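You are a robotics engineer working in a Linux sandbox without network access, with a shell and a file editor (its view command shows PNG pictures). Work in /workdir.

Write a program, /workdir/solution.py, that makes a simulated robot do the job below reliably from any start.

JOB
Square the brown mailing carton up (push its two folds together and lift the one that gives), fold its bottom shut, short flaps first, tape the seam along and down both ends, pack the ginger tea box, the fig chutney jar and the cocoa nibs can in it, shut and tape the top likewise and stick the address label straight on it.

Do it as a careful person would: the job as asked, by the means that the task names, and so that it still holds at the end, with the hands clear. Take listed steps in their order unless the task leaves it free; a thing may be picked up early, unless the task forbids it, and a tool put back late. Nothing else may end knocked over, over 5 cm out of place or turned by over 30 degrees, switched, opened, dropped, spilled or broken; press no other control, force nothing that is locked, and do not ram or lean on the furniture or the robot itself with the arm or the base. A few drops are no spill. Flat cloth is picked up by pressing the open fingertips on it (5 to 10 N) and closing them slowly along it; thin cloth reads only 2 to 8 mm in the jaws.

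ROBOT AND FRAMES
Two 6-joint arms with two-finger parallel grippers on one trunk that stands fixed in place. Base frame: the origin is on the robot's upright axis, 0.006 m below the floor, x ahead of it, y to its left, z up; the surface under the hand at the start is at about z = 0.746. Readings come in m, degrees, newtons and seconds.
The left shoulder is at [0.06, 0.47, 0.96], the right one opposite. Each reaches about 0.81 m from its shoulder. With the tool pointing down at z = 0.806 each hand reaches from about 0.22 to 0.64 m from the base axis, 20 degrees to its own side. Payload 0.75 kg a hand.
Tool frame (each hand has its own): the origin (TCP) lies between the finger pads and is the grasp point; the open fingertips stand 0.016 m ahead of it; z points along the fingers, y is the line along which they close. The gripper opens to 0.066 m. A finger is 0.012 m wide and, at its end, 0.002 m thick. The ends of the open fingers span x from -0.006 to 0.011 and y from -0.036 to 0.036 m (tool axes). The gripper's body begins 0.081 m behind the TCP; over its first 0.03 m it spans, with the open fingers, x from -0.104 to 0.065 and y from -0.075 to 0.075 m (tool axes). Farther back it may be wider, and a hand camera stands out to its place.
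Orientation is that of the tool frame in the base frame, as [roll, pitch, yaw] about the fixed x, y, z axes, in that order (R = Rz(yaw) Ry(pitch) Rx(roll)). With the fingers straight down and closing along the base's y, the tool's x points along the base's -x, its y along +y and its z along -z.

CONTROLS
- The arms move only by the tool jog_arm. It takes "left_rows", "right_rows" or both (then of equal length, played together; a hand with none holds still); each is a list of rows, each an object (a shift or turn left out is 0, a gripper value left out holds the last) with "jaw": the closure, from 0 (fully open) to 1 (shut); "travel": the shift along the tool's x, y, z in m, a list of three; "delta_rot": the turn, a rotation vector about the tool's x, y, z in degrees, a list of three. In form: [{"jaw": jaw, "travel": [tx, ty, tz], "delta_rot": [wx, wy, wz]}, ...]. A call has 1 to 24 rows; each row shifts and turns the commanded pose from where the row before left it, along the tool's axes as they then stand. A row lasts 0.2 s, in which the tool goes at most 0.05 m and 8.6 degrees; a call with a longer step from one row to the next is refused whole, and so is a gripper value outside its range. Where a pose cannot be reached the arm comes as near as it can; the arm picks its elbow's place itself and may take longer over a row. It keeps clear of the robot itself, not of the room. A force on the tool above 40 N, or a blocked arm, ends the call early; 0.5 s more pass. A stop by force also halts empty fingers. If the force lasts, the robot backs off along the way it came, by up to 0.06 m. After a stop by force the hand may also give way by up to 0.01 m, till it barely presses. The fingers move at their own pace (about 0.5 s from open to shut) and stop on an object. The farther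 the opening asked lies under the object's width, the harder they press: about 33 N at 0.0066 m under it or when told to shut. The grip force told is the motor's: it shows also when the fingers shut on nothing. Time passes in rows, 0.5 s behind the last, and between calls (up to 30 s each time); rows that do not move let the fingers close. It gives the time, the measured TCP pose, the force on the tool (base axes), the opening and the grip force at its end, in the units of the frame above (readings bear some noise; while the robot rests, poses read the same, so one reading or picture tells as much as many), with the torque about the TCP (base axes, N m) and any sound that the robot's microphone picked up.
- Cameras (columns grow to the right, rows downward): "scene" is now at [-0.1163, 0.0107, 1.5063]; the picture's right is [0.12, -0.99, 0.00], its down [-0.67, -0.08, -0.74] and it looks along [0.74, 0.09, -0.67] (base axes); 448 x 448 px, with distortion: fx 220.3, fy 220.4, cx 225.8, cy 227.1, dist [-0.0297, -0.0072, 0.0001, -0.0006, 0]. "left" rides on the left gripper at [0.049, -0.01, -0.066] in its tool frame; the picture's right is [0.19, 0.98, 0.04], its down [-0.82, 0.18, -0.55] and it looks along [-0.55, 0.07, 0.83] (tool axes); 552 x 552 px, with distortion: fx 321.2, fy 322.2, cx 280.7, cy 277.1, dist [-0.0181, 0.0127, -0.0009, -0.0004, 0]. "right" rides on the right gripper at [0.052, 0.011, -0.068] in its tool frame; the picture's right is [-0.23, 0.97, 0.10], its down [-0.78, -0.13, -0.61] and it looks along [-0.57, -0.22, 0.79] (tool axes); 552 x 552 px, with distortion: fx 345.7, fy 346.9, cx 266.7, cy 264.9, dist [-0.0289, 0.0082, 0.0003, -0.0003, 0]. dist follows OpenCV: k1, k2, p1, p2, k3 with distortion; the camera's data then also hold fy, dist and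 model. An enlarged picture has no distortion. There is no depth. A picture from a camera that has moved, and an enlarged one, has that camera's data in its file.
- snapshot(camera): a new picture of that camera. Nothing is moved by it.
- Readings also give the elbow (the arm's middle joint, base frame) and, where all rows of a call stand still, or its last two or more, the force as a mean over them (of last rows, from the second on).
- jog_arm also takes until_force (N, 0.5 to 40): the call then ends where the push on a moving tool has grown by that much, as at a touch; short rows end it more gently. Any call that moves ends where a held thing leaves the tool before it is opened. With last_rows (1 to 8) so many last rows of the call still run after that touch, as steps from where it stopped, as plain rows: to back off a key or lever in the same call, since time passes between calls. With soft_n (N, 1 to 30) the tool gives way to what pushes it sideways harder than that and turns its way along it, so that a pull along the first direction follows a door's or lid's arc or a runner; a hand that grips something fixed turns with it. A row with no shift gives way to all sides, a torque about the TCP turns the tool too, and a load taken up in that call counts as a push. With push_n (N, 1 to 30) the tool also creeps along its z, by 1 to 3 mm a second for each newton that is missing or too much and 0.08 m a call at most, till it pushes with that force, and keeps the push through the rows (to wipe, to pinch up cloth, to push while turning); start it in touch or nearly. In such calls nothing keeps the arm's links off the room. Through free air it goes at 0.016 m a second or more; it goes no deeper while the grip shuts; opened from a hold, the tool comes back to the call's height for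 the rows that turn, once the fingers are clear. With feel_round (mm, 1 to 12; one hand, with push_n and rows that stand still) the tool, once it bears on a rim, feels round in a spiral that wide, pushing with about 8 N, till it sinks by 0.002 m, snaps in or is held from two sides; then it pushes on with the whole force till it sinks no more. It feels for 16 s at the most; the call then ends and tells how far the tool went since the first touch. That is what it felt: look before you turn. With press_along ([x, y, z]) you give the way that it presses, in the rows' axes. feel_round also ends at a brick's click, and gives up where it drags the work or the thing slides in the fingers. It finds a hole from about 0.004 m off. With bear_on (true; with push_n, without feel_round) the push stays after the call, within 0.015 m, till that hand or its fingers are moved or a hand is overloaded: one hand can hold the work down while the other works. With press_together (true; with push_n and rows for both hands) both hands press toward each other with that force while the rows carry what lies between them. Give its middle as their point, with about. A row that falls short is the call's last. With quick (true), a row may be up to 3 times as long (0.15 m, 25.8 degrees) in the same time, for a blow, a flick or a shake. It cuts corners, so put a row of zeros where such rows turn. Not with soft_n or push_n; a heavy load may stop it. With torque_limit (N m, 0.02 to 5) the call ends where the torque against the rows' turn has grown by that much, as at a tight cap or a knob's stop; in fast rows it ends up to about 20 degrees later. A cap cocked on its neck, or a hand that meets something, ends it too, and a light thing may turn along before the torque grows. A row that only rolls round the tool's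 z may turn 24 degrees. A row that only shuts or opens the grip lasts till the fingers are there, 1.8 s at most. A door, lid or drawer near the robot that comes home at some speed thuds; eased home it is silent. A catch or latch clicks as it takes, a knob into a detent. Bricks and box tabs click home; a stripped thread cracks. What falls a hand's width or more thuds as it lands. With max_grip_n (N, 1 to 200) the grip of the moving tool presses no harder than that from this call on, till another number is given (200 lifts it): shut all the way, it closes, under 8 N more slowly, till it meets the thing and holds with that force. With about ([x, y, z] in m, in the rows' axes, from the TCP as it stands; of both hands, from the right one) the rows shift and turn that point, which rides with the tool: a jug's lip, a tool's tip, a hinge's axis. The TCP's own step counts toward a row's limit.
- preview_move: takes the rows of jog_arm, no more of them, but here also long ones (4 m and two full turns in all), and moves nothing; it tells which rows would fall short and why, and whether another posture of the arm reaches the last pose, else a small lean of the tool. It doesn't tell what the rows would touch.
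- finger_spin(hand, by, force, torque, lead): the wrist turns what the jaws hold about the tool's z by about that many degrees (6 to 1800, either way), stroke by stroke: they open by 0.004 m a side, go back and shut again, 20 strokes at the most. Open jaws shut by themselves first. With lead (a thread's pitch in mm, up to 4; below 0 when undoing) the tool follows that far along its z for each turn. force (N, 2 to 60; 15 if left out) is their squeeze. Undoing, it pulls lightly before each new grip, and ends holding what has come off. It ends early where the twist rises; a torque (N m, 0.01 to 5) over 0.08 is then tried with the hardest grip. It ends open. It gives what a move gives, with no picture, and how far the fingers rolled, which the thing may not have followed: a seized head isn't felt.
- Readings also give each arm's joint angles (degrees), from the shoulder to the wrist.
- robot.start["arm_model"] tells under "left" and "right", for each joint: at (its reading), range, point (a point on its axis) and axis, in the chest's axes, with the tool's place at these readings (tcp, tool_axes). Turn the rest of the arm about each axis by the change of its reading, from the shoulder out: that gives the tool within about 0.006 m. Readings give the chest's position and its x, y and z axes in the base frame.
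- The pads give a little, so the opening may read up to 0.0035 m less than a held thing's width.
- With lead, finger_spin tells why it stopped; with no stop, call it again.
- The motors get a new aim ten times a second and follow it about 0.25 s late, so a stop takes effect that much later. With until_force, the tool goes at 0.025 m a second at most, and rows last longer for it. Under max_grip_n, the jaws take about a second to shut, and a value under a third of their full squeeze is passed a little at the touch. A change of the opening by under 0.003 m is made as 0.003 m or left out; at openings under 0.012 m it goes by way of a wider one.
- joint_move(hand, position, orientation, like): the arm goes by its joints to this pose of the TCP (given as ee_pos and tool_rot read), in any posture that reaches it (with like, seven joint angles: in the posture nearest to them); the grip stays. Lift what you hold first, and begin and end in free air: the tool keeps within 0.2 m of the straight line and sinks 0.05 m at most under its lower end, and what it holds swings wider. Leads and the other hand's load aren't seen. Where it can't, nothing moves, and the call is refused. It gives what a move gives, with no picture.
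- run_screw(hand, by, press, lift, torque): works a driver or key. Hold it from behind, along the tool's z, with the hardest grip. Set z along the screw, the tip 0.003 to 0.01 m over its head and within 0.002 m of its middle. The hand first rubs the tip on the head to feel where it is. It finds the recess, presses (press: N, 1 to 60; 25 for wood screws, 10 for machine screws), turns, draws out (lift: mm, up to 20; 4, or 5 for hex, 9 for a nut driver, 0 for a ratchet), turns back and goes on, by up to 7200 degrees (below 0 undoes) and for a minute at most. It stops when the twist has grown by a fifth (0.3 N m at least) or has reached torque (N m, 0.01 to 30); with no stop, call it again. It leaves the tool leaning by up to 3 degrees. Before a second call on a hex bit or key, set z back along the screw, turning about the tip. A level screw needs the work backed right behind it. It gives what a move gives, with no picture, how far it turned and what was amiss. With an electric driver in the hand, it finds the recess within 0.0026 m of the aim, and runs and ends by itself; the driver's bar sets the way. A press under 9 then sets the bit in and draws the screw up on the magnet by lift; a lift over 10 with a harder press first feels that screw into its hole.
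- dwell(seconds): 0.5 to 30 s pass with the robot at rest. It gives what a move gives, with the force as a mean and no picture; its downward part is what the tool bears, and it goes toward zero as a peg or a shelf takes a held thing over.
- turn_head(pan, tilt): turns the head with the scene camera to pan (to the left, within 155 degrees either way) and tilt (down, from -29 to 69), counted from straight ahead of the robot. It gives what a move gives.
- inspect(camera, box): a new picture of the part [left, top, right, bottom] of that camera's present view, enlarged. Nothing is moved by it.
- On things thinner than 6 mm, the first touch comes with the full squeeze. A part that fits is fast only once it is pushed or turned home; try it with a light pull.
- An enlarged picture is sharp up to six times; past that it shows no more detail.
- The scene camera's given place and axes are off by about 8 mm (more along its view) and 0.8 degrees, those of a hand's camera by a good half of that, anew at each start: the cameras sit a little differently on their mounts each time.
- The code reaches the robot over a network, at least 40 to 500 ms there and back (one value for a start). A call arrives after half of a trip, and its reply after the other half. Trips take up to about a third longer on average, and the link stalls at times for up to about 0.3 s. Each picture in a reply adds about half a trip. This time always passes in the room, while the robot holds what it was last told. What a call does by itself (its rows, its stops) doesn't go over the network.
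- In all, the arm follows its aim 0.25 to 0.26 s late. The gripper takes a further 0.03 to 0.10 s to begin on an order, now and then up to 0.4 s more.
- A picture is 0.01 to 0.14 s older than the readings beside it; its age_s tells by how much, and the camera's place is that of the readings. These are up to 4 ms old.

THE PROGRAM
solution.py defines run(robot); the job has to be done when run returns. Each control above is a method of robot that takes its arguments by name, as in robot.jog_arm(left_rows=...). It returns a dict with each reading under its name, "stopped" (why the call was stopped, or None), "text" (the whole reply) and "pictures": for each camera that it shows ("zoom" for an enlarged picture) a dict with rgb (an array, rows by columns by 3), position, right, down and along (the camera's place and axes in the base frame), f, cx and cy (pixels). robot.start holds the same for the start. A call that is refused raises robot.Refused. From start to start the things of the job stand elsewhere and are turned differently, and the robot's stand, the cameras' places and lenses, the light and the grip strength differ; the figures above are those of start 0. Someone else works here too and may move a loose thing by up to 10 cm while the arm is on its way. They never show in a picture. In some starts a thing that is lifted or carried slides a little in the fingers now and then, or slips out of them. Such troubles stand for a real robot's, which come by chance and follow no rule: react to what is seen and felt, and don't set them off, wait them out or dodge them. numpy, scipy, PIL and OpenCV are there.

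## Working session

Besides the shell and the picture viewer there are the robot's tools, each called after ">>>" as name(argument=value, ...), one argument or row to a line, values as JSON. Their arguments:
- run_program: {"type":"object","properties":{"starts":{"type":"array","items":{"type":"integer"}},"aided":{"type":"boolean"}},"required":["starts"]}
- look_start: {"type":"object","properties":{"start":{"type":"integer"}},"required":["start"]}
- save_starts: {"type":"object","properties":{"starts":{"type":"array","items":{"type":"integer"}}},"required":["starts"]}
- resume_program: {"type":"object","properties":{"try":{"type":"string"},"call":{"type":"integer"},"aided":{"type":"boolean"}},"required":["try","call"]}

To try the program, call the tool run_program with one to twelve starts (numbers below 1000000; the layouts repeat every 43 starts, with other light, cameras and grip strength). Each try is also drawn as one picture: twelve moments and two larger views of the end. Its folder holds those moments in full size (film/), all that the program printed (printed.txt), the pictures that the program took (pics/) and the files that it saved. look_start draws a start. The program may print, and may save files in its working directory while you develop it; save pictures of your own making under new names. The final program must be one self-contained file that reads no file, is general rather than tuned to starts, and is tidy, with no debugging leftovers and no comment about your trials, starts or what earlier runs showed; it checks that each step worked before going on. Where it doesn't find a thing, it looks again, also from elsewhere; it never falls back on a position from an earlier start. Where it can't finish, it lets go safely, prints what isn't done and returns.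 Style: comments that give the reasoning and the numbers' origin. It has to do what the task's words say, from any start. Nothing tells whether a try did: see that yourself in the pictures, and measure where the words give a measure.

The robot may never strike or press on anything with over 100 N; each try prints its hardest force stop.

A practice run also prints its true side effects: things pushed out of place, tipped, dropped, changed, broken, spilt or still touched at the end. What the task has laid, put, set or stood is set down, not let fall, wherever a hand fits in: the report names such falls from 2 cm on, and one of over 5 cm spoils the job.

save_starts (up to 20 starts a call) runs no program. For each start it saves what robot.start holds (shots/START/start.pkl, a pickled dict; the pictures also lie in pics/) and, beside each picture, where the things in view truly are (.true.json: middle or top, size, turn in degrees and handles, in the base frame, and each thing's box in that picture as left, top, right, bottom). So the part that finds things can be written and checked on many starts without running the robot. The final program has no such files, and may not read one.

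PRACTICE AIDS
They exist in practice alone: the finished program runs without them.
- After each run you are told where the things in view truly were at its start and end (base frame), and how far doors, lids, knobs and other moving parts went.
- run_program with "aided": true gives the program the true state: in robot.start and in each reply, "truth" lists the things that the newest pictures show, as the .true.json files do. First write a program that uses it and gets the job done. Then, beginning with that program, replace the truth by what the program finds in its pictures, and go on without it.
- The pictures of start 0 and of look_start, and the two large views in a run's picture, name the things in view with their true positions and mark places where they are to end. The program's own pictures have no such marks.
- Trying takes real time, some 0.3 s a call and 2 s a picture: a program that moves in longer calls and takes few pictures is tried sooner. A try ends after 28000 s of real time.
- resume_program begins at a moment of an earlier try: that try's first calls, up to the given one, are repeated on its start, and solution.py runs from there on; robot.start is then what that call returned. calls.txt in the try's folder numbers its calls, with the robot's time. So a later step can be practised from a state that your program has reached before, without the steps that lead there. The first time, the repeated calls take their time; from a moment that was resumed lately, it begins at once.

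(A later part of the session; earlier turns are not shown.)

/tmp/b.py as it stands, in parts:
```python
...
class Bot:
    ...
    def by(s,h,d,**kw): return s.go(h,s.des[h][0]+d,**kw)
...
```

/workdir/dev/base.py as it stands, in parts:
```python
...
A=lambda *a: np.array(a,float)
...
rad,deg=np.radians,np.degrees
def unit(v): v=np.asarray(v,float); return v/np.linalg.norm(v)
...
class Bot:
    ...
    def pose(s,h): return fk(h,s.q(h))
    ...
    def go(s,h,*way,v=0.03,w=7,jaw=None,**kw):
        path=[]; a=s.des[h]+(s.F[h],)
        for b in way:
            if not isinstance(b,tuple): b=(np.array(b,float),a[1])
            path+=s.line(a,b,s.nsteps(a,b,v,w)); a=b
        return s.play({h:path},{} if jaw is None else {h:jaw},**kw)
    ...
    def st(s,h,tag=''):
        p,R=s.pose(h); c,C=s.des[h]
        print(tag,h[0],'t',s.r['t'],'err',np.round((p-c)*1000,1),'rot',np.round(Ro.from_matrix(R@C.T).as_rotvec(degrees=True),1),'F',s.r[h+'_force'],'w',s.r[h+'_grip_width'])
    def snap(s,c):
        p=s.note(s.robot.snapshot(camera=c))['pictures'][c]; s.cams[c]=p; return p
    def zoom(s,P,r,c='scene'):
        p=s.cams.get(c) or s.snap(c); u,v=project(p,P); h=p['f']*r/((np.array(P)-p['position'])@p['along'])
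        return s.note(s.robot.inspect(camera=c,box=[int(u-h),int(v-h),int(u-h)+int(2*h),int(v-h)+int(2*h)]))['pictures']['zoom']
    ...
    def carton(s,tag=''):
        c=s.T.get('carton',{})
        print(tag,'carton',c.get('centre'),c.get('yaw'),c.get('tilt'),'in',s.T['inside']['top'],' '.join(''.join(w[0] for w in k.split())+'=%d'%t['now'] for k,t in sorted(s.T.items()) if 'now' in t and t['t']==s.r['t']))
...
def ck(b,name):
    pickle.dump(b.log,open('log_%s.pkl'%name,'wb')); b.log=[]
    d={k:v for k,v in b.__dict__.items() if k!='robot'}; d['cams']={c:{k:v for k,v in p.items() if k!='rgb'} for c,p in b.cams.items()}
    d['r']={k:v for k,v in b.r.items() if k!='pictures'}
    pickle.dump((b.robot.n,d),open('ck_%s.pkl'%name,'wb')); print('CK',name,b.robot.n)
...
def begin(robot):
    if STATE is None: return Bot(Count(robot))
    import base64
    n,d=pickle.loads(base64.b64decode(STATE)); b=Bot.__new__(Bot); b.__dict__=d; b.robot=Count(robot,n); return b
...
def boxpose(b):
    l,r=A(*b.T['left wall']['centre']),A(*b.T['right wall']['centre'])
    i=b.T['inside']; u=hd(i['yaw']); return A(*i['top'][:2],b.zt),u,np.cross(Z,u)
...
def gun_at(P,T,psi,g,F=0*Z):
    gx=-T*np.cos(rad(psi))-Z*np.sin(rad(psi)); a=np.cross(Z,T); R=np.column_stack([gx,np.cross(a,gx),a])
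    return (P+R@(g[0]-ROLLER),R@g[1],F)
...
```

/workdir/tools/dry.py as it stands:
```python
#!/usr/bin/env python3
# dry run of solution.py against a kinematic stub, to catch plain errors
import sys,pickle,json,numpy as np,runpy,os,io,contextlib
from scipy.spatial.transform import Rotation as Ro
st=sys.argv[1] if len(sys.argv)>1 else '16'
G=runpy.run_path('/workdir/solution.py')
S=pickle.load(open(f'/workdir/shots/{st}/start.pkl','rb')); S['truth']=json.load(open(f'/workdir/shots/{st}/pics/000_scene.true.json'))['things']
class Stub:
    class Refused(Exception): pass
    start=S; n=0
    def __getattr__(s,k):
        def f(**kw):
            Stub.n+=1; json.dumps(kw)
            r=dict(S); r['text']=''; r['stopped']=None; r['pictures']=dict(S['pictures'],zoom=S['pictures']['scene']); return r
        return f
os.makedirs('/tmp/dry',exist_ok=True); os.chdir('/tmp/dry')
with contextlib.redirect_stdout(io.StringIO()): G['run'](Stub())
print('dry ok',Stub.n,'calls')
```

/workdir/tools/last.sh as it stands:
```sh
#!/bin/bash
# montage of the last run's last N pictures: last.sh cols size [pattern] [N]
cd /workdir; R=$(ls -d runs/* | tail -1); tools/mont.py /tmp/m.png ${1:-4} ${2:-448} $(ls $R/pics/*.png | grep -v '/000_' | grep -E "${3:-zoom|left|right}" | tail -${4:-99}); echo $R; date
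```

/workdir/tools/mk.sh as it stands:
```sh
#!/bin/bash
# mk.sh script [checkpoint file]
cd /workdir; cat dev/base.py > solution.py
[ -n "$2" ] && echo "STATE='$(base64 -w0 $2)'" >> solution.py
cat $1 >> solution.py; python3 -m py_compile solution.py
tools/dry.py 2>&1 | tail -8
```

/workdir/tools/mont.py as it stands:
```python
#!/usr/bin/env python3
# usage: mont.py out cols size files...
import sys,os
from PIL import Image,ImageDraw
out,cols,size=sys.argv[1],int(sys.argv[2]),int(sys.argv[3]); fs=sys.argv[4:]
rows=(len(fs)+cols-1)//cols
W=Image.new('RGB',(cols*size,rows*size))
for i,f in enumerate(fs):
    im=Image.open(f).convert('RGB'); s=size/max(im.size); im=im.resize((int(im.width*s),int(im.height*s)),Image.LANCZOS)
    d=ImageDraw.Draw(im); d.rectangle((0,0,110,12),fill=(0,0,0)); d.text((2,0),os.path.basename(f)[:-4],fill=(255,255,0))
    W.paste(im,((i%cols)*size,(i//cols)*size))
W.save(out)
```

>>> resume_program(
  try="036_start16",
  call=65,
  aided=true,
)

```text
start 16: the program ran to its end; ended at 167 s after 20 calls; force stops 0; side effects: parcel back bottom is still touched; parcel front bottom is still touched; parcel gun is still touched; picture: runs/038_start16/film.png
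truly, at the start (base frame, m): brown mailing carton middle [0.44, -0.133, 0.739], turned -101.0 degrees; ginger tea box middle [0.271, 0.129, 0.766], turned -34.0 degrees; brown mailing carton inside top [0.396, -0.124, 0.815], turned -101.0 degrees; fig chutney jar middle [0.41, 0.119, 0.77], turned -80.0 degrees; cocoa nibs can middle [0.339, 0.207, 0.77], turned -114.0 degrees; address label middle [0.537, 0.135, 0.812], turned -70.0 degrees; brown mailing carton front bottom flap middle [0.352, -0.116, 0.739], turned to 0.0 degrees (shut 90.0, open 0.0); brown mailing carton back bottom flap middle [0.324, -0.263, 0.748], turned to 0.0 degrees (shut 90.0, open 0.0); brown mailing carton back wall middle [0.412, -0.28, 0.748], turned to 178.0 degrees (shut 90.0, open 0.0); brown mailing carton left bottom flap middle [0.363, -0.082, 0.745], turned to 0.0 degrees (shut 90.0, open 0.0); brown mailing carton left wall middle [0.446, -0.098, 0.745], turned to 2.0 degrees (shut 90.0, open 0.0); brown mailing carton front top flap middle [0.527, -0.149, 0.739], turned to 0.0 degrees (shut 90.0, open 0.0); brown mailing carton back top flap middle [0.499, -0.296, 0.748], turned to 0.0 degrees (shut 90.0, open 0.0); brown mailing carton left top flap middle [0.53, -0.114, 0.745], turned to 0.0 degrees (shut 90.0, open 0.0); label feeder middle [0.561, 0.144, 0.774], turned -70.0 degrees; carton leaflet middle [0.695, -0.222, 0.87], turned -92.0 degrees
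truly, at the end (base frame, m): brown mailing carton middle [0.305, -0.172, 0.863], turned -104.0 degrees; ginger tea box middle [0.271, 0.129, 0.766], turned -34.0 degrees; brown mailing carton inside top [0.379, -0.19, 0.908], turned -104.0 degrees; fig chutney jar middle [0.41, 0.119, 0.77], turned -80.0 degrees; cocoa nibs can middle [0.339, 0.207, 0.77], turned -114.0 degrees; address label middle [0.537, 0.135, 0.812], turned -70.0 degrees; brown mailing carton left bottom flap middle [0.397, -0.118, 0.91], turned to 89.7 degrees (shut 90.0, open 0.0); red tape gun middle [0.385, -0.262, 1.063], turned -29.0 degrees; brown mailing carton left wall middle [0.406, -0.081, 0.863], turned to 89.9 degrees (shut 90.0, open 0.0); brown mailing carton front bottom flap middle [0.342, -0.181, 0.914], turned to 89.9 degrees (shut 90.0, open 0.0); brown mailing carton back bottom flap middle [0.417, -0.199, 0.914], turned to 90.0 degrees (shut 90.0, open 0.0); brown mailing carton back wall middle [0.454, -0.208, 0.863], turned to 90.1 degrees (shut 90.0, open 0.0); brown mailing carton right bottom flap middle [0.362, -0.262, 0.91], turned to 89.7 degrees (shut 90.0, open 0.0); brown mailing carton left top flap middle [0.406, -0.081, 0.778], turned to 0.0 degrees (shut 90.0, open 0.0); brown mailing carton front top flap middle [0.305, -0.172, 0.775], turned to 1.3 degrees (shut 90.0, open 0.0); brown mailing carton right wall middle [0.353, -0.299, 0.863], turned to 89.9 degrees (shut 90.0, open 0.0)
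truly, parts that move: brown mailing carton front bottom flap turns from 90 (shut) to 0 (open) degrees: 0 at the start, 0 to 89.9 on the way, 89.9 at the end; brown mailing carton back bottom flap turns from 90 (shut) to 0 (open) degrees: 0 at the start, 0 to 90 on the way, 90 at the end; brown mailing carton back wall turns from 90 (shut) to 0 (open) degrees: 178 at the start, 89.8 to 178 on the way, 90.1 at the end; brown mailing carton left bottom flap turns from 90 (shut) to 0 (open) degrees: 0 at the start, 0 to 89.7 on the way, 89.7 at the end; brown mailing carton left wall turns from 90 (shut) to 0 (open) degrees: 2 at the start, 2 to 90.2 on the way, 89.9 at the end; brown mailing carton front top flap turns from 90 (shut) to 0 (open) degrees: 0 at the start, 0 to 1.5 on the way, 1.3 at the end; brown mailing carton back top flap turns from 90 (shut) to 0 (open) degrees: 0 at the start, 0 to 0 on the way, 0 at the end; brown mailing carton left top flap turns from 90 (shut) to 0 (open) degrees: 0 at the start, 0 to 0 on the way, 0 at the end
enter right 28 [-16.0185   3.522  115.5792   0.      60.8988  18.9815]
 r t 134.8 err [-0.5  0.  -0.8] rot [ 0.   0.2 -0. ] F [-0.3, 1.2, 4.9] w 0.0218
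held carton [0.305, -0.172, 0.863] -104.0 90 in [0.379, -0.19, 0.908] bbf=90 bw=90 fbf=89 ftf=1 lbf=89 ltf=0 lw=89 rbf=89 rw=89
 l t 145.2 err [ 1.5  2.  -1.4] rot [0.1 0.3 0. ] F [-8.9, 9.2, 13.5] w 0.0659
 r t 145.2 err [-0.6 -0.1 -3.8] rot [ 0.2  0.9 -0.2] F [-0.8, 0.2, -11.7] w 0.0218
    ([0.431, -0.572, 1.003], [[0.357, -0.542, 1.055]], -35.0, 34, 145.2) ['red tape gun']
enter right 23 [  45.3179  -24.0982  143.9944 -106.4748   63.7447  -96.2364]
jgo right [-0.1  0.5 -0.1  0.7 -0.   1.3]
over carton [0.305, -0.172, 0.863] -104.0 90 in [0.379, -0.19, 0.908] bbf=90 bw=90 fbf=89 ftf=1 lbf=89 ltf=0 lw=89 rbf=89 rw=89
 l t 156.0 err [ 1.8  1.9 -0.9] rot [0.1 0.1 0. ] F [-1.2, 1.0, 14.8] w 0.0659
 r t 156.0 err [ 0.8 -0.1 -3.7] rot [ 0.2  0.6 -0.2] F [1.9, -0.2, 2.2] w 0.0218
    ([0.36, -0.371, 1.007], [[0.318, -0.329, 1.082]], -29.0, 122, 156.0) ['red tape gun']
CK over 79
wall carton [0.305, -0.172, 0.863] -104.0 90 in [0.379, -0.19, 0.908] bbf=90 bw=90 fbf=89 ftf=1 lbf=89 ltf=0 lw=89 rbf=89 rw=89
 l t 158.3 err [ 1.8  1.9 -0.9] rot [0.1 0.1 0. ] F [-2.8, 1.5, 14.5] w 0.0659
 r t 158.3 err [-0.2 -0.  -1.1] rot [ 0.1  0.  -0.5] F [-1.8, -10.4, -3.3] w 0.0218
    ([0.367, -0.342, 1.01], [[0.325, -0.299, 1.084]], -29.0, 123, 158.3) ['red tape gun']
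up carton [0.305, -0.172, 0.863] -104.0 90 in [0.379, -0.19, 0.908] bbf=90 bw=90 fbf=89 ftf=1 lbf=89 ltf=0 lw=89 rbf=89 rw=89
 l t 161.6 err [ 1.8  1.9 -0.9] rot [0.1 0.1 0. ] F [-1.9, 2.3, 14.9] w 0.0659
 r t 161.6 err [-0.8  0.3 -0.6] rot [0.9 0.1 0.1] F [0.2, -0.1, -12.8] w 0.0218
    ([0.366, -0.341, 1.06], [[0.324, -0.3, 1.135]], -27.0, 123, 161.6) ['red tape gun']
CK up 83
top carton [0.305, -0.172, 0.863] -104.0 90 in [0.379, -0.19, 0.908] bbf=90 bw=90 fbf=89 ftf=1 lbf=89 ltf=0 lw=89 rbf=89 rw=89
 l t 166.3 err [ 1.8  1.9 -0.9] rot [0.1 0.1 0. ] F [-1.5, 1.0, 13.8] w 0.0659
 r t 166.3 err [ -0.4   1.1 -10. ] rot [0.1 1.2 0. ] F [-2.2, -11.6, -4.3] w 0.0218
    ([0.385, -0.262, 1.063], [[0.344, -0.22, 1.137]], -29.0, 122, 166.3) ['red tape gun']
CK top 85
```

```bash
cd /workdir && tools/last.sh 3 448 zoom 5
```

```text
runs/038_start16
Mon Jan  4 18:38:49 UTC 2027
```

View /tmp/m.png

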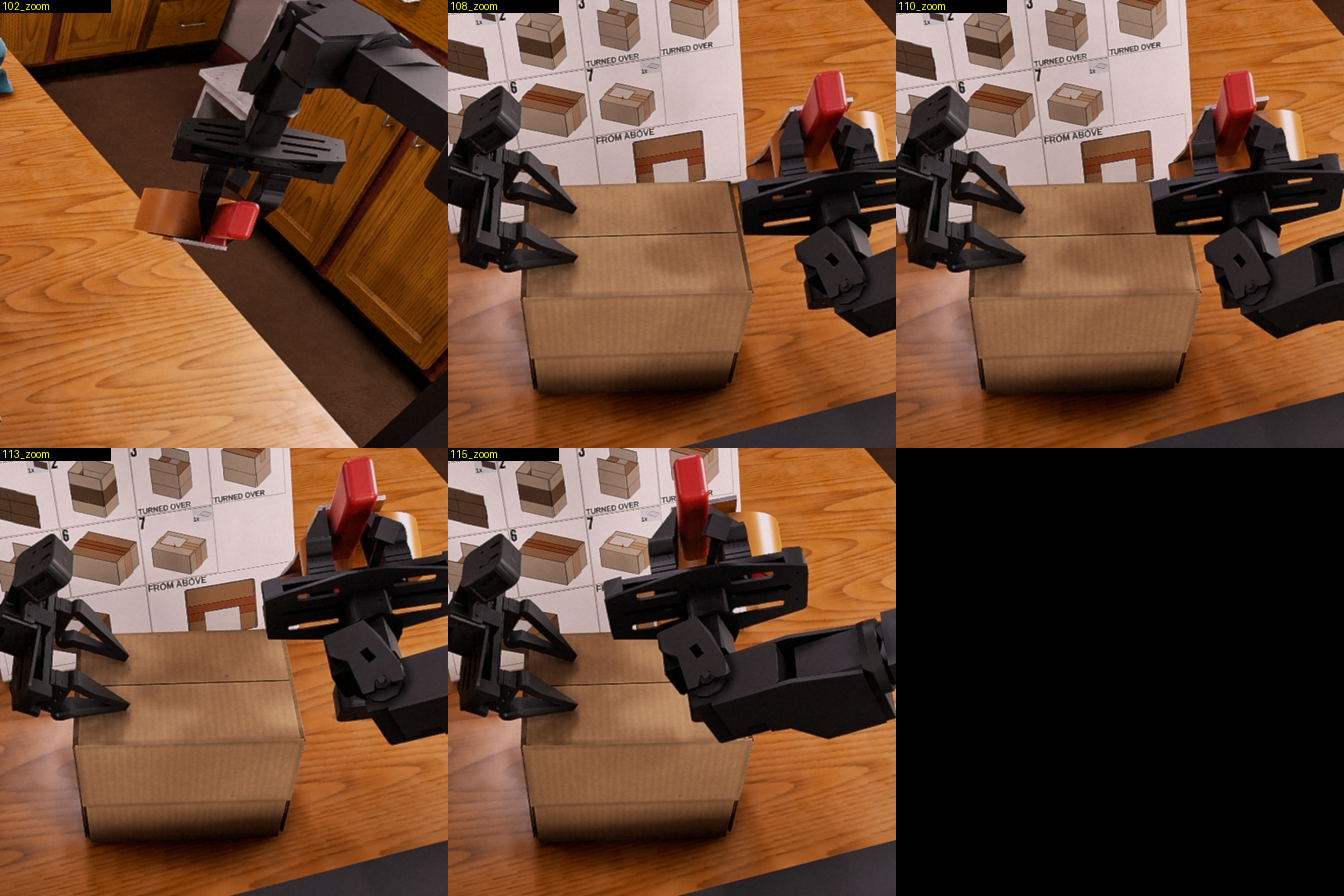

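```bash
cd /workdir && cat >> dev/base.py <<'EOF'
def true_grasp(b):
    t=b.T['red tape gun']; p,R=b.pose('right'); c=R.T@(A(*t['centre'])-p); h=R.T@(A(*t['handles'][0])-p)
    d=c-h; gx=unit(d*A(1,0,1)); gy=Y*np.sign(d[1]); G=np.column_stack([gx,gy,np.cross(gx,gy)])
    c[1]=.017*gy[1]; g=(-G.T@c,G.T); print('   grasp',np.round(g[0]*1000,1),'tau %.1f'%deg(np.arcsin(gx[2])),'dy %.1f'%(1000*d[1])); return g
EOF
cat > dev/e19.py <<'EOF'
def run(robot):
    b=begin(robot); zt=b.zt
    M,u,v=boxpose(b); M0=M.copy()
    def look(tag,P=None,r=.2):
        b.zoom(M0+Z*.2+u*.05 if P is None else P,r); b.snap('left'); b.carton(tag); b.st('right'); true_grasp(b); print([k for k in b.T if 'tape' in k])
    top=.1255+.054
    g=b.g=true_grasp(b)
    S=M+u*.126+Z*(top-.05)
    b.go('right',gun_at(S+u*.03,-u,80,g,3*Z)); look('pre')
    ck(b,'pre')
    b.go('right',gun_at(S,-u,80,g,-2*u+3*Z),gun_at(S-u*.004,-u,80,g,-2*u+3*Z),v=.005); look('wall')
    b.go('right',gun_at(S+Z*.05-u*.004,-u,80,g,-2*u+3*Z),v=.005); look('up')
    ck(b,'up')
    b.go('right',gun_at(S+Z*.062-u*.012,-u,80,g,0*Z),gun_at(S+Z*.062-u*.08,-u,80,g,-1*Z),v=.005); look('top')
    ck(b,'top')
    b.go('right',gun_at(S+Z*.1-u*.08,-u,80,g,3*Z),v=.005); look('lift')
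    b.go('right',gun_at(S+Z*.1+u*.15,-u,80,g,3*Z),v=.02); look('away')
EOF
tools/mk.sh dev/e19.py runs/038_start16/ck_over.pkl
```

```text
dry ok 18 calls
```

>>> resume_program(
  try="038_start16",
  call=79,
  aided=true,
)

```text
start 16: the program ran to its end; ended at 178 s after 18 calls; force stops 0; side effects: parcel back bottom is still touched; parcel front bottom is still touched; parcel gun is still touched; picture: runs/039_start16/film.png
truly, at the start (base frame, m): brown mailing carton middle [0.44, -0.133, 0.739], turned -101.0 degrees; ginger tea box middle [0.271, 0.129, 0.766], turned -34.0 degrees; brown mailing carton inside top [0.396, -0.124, 0.815], turned -101.0 degrees; fig chutney jar middle [0.41, 0.119, 0.77], turned -80.0 degrees; cocoa nibs can middle [0.339, 0.207, 0.77], turned -114.0 degrees; address label middle [0.537, 0.135, 0.812], turned -70.0 degrees; brown mailing carton front bottom flap middle [0.352, -0.116, 0.739], turned to 0.0 degrees (shut 90.0, open 0.0); brown mailing carton back bottom flap middle [0.324, -0.263, 0.748], turned to 0.0 degrees (shut 90.0, open 0.0); brown mailing carton back wall middle [0.412, -0.28, 0.748], turned to 178.0 degrees (shut 90.0, open 0.0); brown mailing carton left bottom flap middle [0.363, -0.082, 0.745], turned to 0.0 degrees (shut 90.0, open 0.0); brown mailing carton left wall middle [0.446, -0.098, 0.745], turned to 2.0 degrees (shut 90.0, open 0.0); brown mailing carton front top flap middle [0.527, -0.149, 0.739], turned to 0.0 degrees (shut 90.0, open 0.0); brown mailing carton back top flap middle [0.499, -0.296, 0.748], turned to 0.0 degrees (shut 90.0, open 0.0); brown mailing carton left top flap middle [0.53, -0.114, 0.745], turned to 0.0 degrees (shut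 90.0, open 0.0); label feeder middle [0.561, 0.144, 0.774], turned -70.0 degrees; carton leaflet middle [0.695, -0.222, 0.87], turned -92.0 degrees
truly, at the end (base frame, m): brown mailing carton middle [0.305, -0.172, 0.863], turned -104.0 degrees; ginger tea box middle [0.271, 0.129, 0.766], turned -34.0 degrees; brown mailing carton inside top [0.379, -0.19, 0.908], turned -104.0 degrees; fig chutney jar middle [0.41, 0.119, 0.77], turned -80.0 degrees; cocoa nibs can middle [0.339, 0.207, 0.77], turned -114.0 degrees; address label middle [0.537, 0.135, 0.812], turned -70.0 degrees; brown mailing carton left bottom flap middle [0.397, -0.118, 0.91], turned to 90.0 degrees (shut 90.0, open 0.0); red tape gun middle [0.307, -0.478, 1.114], turned -103.0 degrees; brown mailing carton left wall middle [0.406, -0.081, 0.863], turned to 89.9 degrees (shut 90.0, open 0.0); brown mailing carton front bottom flap middle [0.342, -0.181, 0.914], turned to 90.3 degrees (shut 90.0, open 0.0); brown mailing carton back bottom flap middle [0.417, -0.199, 0.914], turned to 90.3 degrees (shut 90.0, open 0.0); brown mailing carton back wall middle [0.454, -0.208, 0.863], turned to 90.1 degrees (shut 90.0, open 0.0); brown mailing carton right bottom flap middle [0.362, -0.261, 0.91], turned to 90.0 degrees (shut 90.0, open 0.0); brown mailing carton left top flap middle [0.406, -0.081, 0.778], turned to 0.0 degrees (shut 90.0, open 0.0); brown mailing carton front top flap middle [0.305, -0.172, 0.775], turned to 1.3 degrees (shut 90.0, open 0.0); brown mailing carton right wall middle [0.353, -0.299, 0.863], turned to 89.9 degrees (shut 90.0, open 0.0)
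truly, parts that move: brown mailing carton front bottom flap turns from 90 (shut) to 0 (open) degrees: 0 at the start, 0 to 90.3 on the way, 90.3 at the end; brown mailing carton back bottom flap turns from 90 (shut) to 0 (open) degrees: 0 at the start, 0 to 90.3 on the way, 90.3 at the end; brown mailing carton back wall turns from 90 (shut) to 0 (open) degrees: 178 at the start, 89.8 to 178 on the way, 90.1 at the end; brown mailing carton left bottom flap turns from 90 (shut) to 0 (open) degrees: 0 at the start, 0 to 90 on the way, 90 at the end; brown mailing carton left wall turns from 90 (shut) to 0 (open) degrees: 2 at the start, 2 to 90.2 on the way, 89.9 at the end; brown mailing carton front top flap turns from 90 (shut) to 0 (open) degrees: 0 at the start, 0 to 1.5 on the way, 1.3 at the end; brown mailing carton back top flap turns from 90 (shut) to 0 (open) degrees: 0 at the start, 0 to 0 on the way, 0 at the end; brown mailing carton left top flap turns from 90 (shut) to 0 (open) degrees: 0 at the start, 0 to 0 on the way, 0 at the end
   grasp [-48.5 -17.   -9.1] tau 33.4 dy 17.0
pre carton [0.305, -0.172, 0.863] -104.0 90 in [0.379, -0.19, 0.908] bbf=90 bw=90 fbf=89 ftf=1 lbf=89 ltf=0 lw=89 rbf=89 rw=89
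 r t 158.1 err [-0.1  0.4 -0.2] rot [ 0.1 -0.2 -0.2] F [-1.0, 2.5, -11.0] w 0.0218
   grasp [-49.7 -17.   -9.5] tau 33.4 dy 17.3
['red tape gun']
CK pre 82
wall carton [0.305, -0.172, 0.863] -104.0 90 in [0.379, -0.19, 0.908] bbf=90 bw=90 fbf=89 ftf=1 lbf=89 ltf=0 lw=89 rbf=89 rw=89
 r t 161.0 err [ 0.4  0.7 -3.2] rot [-1.   0.7  0.3] F [-4.6, -13.3, -8.1] w 0.0218
   grasp [-50.4 -17.   -9.8] tau 33.5 dy 18.4
['red tape gun']
up carton [0.305, -0.172, 0.863] -104.0 90 in [0.379, -0.19, 0.908] bbf=90 bw=90 fbf=89 ftf=1 lbf=89 ltf=0 lw=89 rbf=89 rw=89
 r t 164.6 err [ 0.1  1.6 -1.5] rot [-1.   0.5  0.9] F [1.2, -3.5, -12.3] w 0.0218
   grasp [-49.9 -17.  -10.1] tau 33.8 dy 18.3
['red tape gun']
CK up 88
   TXT heard: rip, rip
top carton [0.305, -0.172, 0.863] -104.0 90 in [0.379, -0.19, 0.908] bbf=90 bw=90 fbf=90 ftf=1 lbf=90 ltf=0 lw=89 rbf=90 rw=89
 r t 169.8 err [0.2 0.1 2. ] rot [-0.5 -0.4  0.2] F [-3.4, -9.9, -1.8] w 0.0222
   grasp [-50.6 -17.   -9.9] tau 33.4 dy 23.9
['red tape gun']
CK top 91
   TXT heard: rip
lift carton [0.305, -0.172, 0.863] -104.0 90 in [0.379, -0.19, 0.908] bbf=90 bw=90 fbf=90 ftf=1 lbf=90 ltf=0 lw=89 rbf=90 rw=89
 r t 172.9 err [ 0.   3.1 -1.9] rot [ 0.3  0.2 -0.1] F [1.1, 0.5, -11.5] w 0.0218
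   grasp [-51.8 -17.  -10.3] tau 33.7 dy 17.4
['red tape gun']
   TXT heard: snap
away carton [0.305, -0.172, 0.863] -104.0 90 in [0.379, -0.19, 0.908] bbf=90 bw=90 fbf=90 ftf=1 lbf=90 ltf=0 lw=89 rbf=90 rw=89
 r t 176.7 err [0.3 2.5 3. ] rot [ 1.  -0.6  0. ] F [4.6, 5.6, 3.8] w 0.0218
   grasp [-51.4 -17.   -9.4] tau 33.5 dy 17.4
['red tape gun']
```

```bash
cd /workdir && tools/last.sh 4 448 'zoom|left' 12
```

```text
runs/039_start16
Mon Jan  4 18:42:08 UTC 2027
```

View /tmp/m.png

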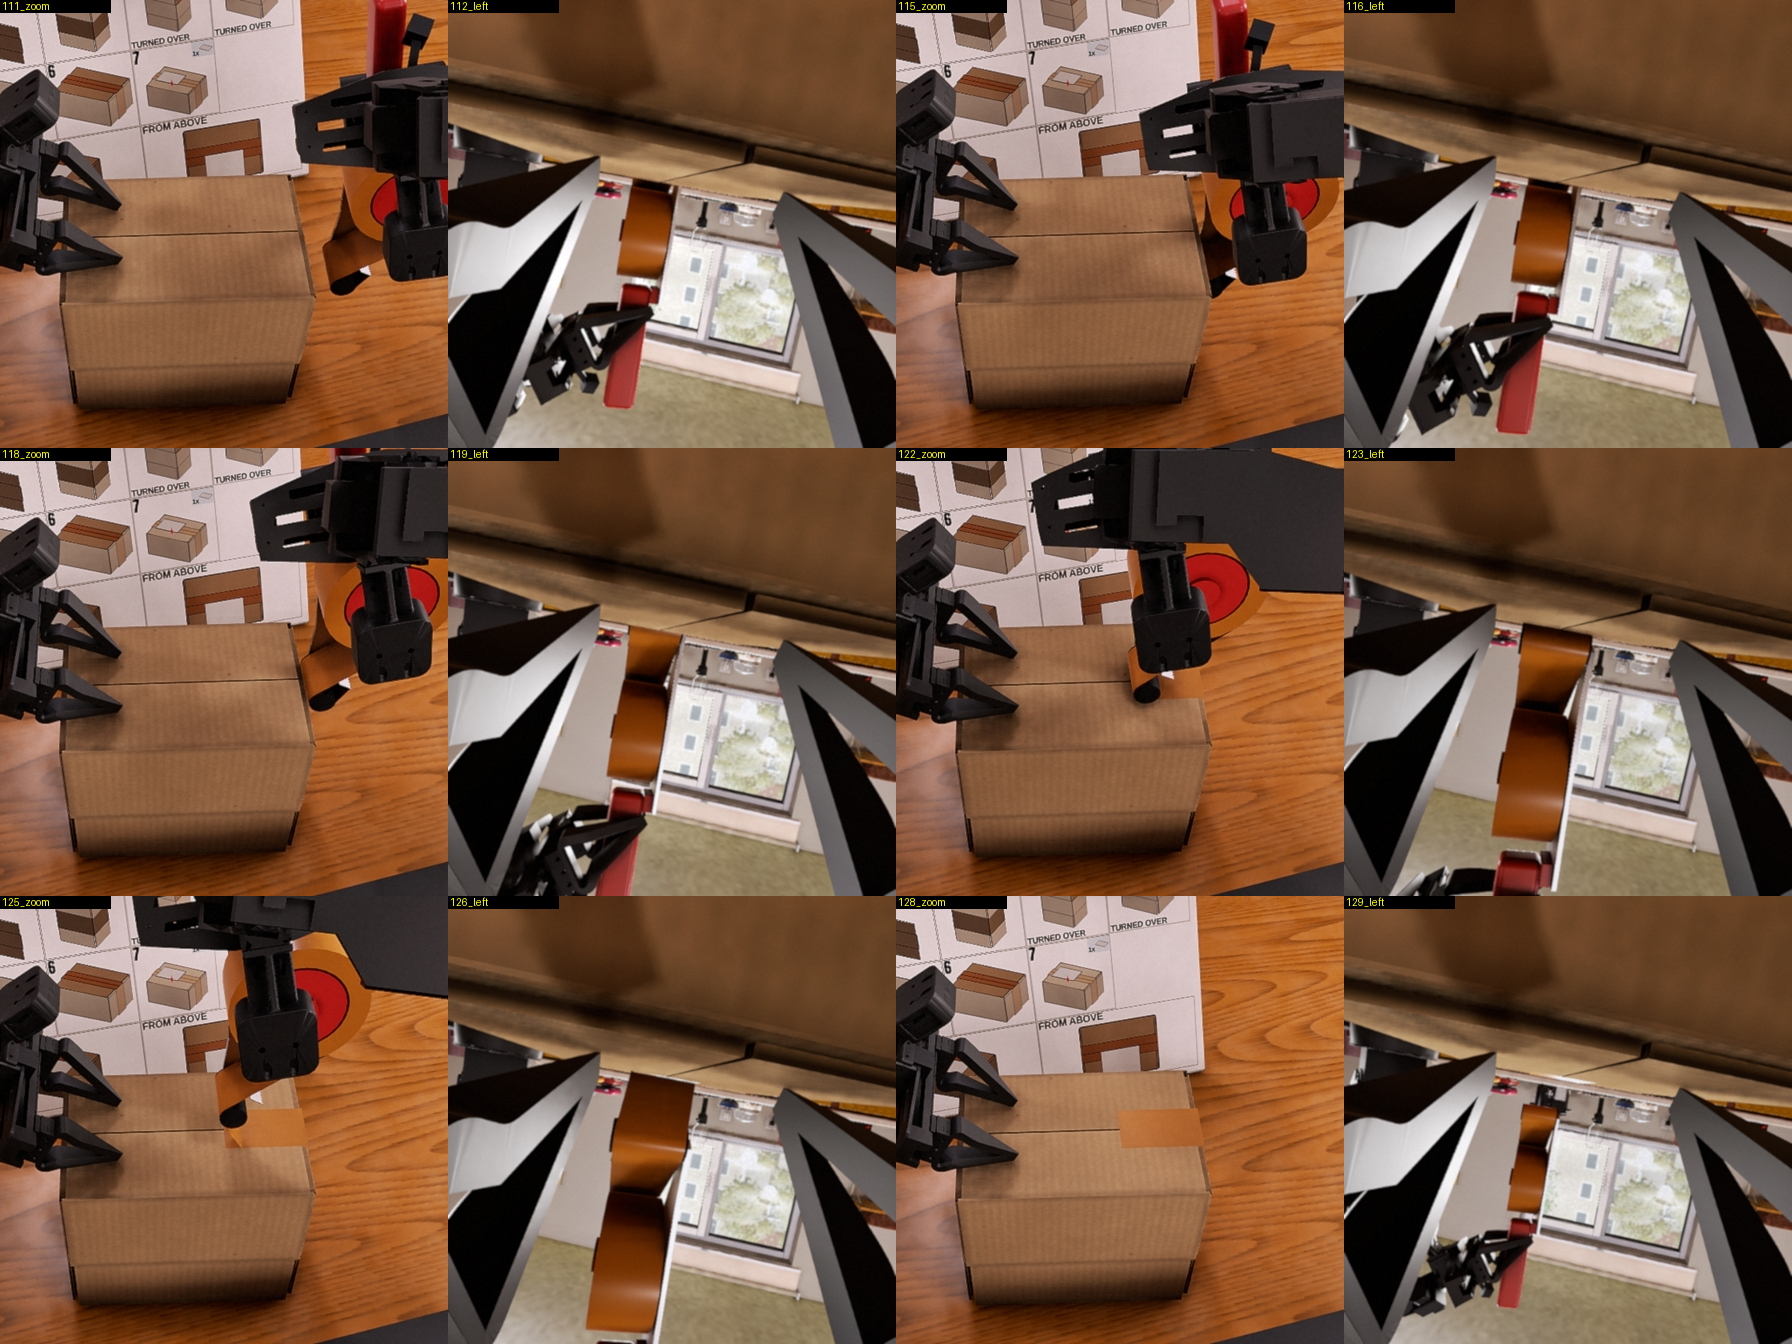

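```bash
cd /workdir && cat > dev/e20.py <<'EOF'
def run(robot):
    b=begin(robot); zt=b.zt
    M,u,v=boxpose(b); M0=M.copy()
    def look(tag,P=None,r=.12):
        b.zoom(M0+Z*.17+u*.1 if P is None else P,r); b.carton(tag); b.st('right'); true_grasp(b); print('    tq',b.r['right_wrist_torque'])
    top=.1255+.054
    g=b.g=true_grasp(b)
    S=M+u*.126+Z*(top-.05)
    b.go('right',gun_at(S,-u,80,g,-2*u+3*Z),gun_at(S-u*.010,-u,80,g,-3*u+3*Z),v=.005); look('wall')
    b.go('right',gun_at(S+Z*.02-u*.010,-u,80,g,-3*u+5*Z),v=.005); look('up')
    b.go('right',gun_at(S+Z*.02-u*.018,-u,80,g,-4*u+5*Z),v=.005); look('wall')
    b.go('right',gun_at(S+Z*.045-u*.018,-u,80,g,-4*u+5*Z),v=.005); look('up')
    b.go('right',gun_at(S+Z*.05,-u,80,g,-1*u+5*Z),gun_at(S+Z*.062-u*.012,-u,80,g,0*Z),gun_at(S+Z*.062-u*.08,-u,80,g,-1*Z),v=.005); look('top')
    ck(b,'top')
    b.by('left',Z*.04-u*.1); look('left off')
    b.go('right',gun_at(S+Z*.062-u*.16,-u,80,g,-3*Z),v=.005); look('top2',M0+Z*.17,.2)
    b.go('right',gun_at(S+Z*.08-u*.16,-u,80,g,3*Z),v=.005); look('lift',M0+Z*.17,.2)
    b.go('right',gun_at(S+Z*.10-u*.15,-u,80,g,3*Z),v=.005); look('lift',M0+Z*.17,.2)
    b.go('right',gun_at(S+Z*.10-u*.13,-u,80,g,3*Z),v=.005); look('back2',M0+Z*.17,.2)
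    b.go('right',gun_at(S+Z*.10-u*.11,-u,80,g,3*Z),v=.005); look('back4',M0+Z*.17,.2)
    b.go('right',gun_at(S+Z*.10-u*.05,-u,80,g,3*Z),v=.005); look('back10',M0+Z*.17,.2)
EOF
tools/mk.sh dev/e20.py runs/039_start16/ck_pre.pkl
```

```text
dry ok 24 calls
```

```bash
cd /workdir && ls dev tools && cat tools/mk.sh tools/last.sh && cat dev/e20.py && wc -l dev/base.py
```

```text
dev:
base.py
calib_off.py
e1.py
e10.py
e11.py
e12.py
e13.py
e14.py
e15.py
e16.py
e17.py
e18.py
e19.py
e2.py
e20.py
e3.py
e4.py
e5.py
e6.py
e7.py
e8.py
e9.py

tools:
dry.py
last.sh
mk.sh
mont.py
plans.py
#!/bin/bash
# mk.sh script [checkpoint file]
cd /workdir; cat dev/base.py > solution.py
[ -n "$2" ] && echo "STATE='$(base64 -w0 $2)'" >> solution.py
cat $1 >> solution.py; python3 -m py_compile solution.py
tools/dry.py 2>&1 | tail -8
#!/bin/bash
# montage of the last run's last N pictures: last.sh cols size [pattern] [N]
cd /workdir; R=$(ls -d runs/* | tail -1); tools/mont.py /tmp/m.png ${1:-4} ${2:-448} $(ls $R/pics/*.png | grep -v '/000_' | grep -E "${3:-zoom|left|right}" | tail -${4:-99}); echo $R; date
def run(robot):
    b=begin(robot); zt=b.zt
    M,u,v=boxpose(b); M0=M.copy()
    def look(tag,P=None,r=.12):
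        b.zoom(M0+Z*.17+u*.1 if P is None else P,r); b.carton(tag); b.st('right'); true_grasp(b); print('    tq',b.r['right_wrist_torque'])
    top=.1255+.054
    g=b.g=true_grasp(b)
    S=M+u*.126+Z*(top-.05)
    b.go('right',gun_at(S,-u,80,g,-2*u+3*Z),gun_at(S-u*.010,-u,80,g,-3*u+3*Z),v=.005); look('wall')
    b.go('right',gun_at(S+Z*.02-u*.010,-u,80,g,-3*u+5*Z),v=.005); look('up')
    b.go('right',gun_at(S+Z*.02-u*.018,-u,80,g,-4*u+5*Z),v=.005); look('wall')
    b.go('right',gun_at(S+Z*.045-u*.018,-u,80,g,-4*u+5*Z),v=.005); look('up')
    b.go('right',gun_at(S+Z*.05,-u,80,g,-1*u+5*Z),gun_at(S+Z*.062-u*.012,-u,80,g,0*Z),gun_at(S+Z*.062-u*.08,-u,80,g,-1*Z),v=.005); look('top')
    ck(b,'top')
    b.by('left',Z*.04-u*.1); look('left off')
    b.go('right',gun_at(S+Z*.062-u*.16,-u,80,g,-3*Z),v=.005); look('top2',M0+Z*.17,.2)
    b.go('right',gun_at(S+Z*.08-u*.16,-u,80,g,3*Z),v=.005); look('lift',M0+Z*.17,.2)
    b.go('right',gun_at(S+Z*.10-u*.15,-u,80,g,3*Z),v=.005); look('lift',M0+Z*.17,.2)
    b.go('right',gun_at(S+Z*.10-u*.13,-u,80,g,3*Z),v=.005); look('back2',M0+Z*.17,.2)
    b.go('right',gun_at(S+Z*.10-u*.11,-u,80,g,3*Z),v=.005); look('back4',M0+Z*.17,.2)
    b.go('right',gun_at(S+Z*.10-u*.05,-u,80,g,3*Z),v=.005); look('back10',M0+Z*.17,.2)
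227 dev/base.py
```

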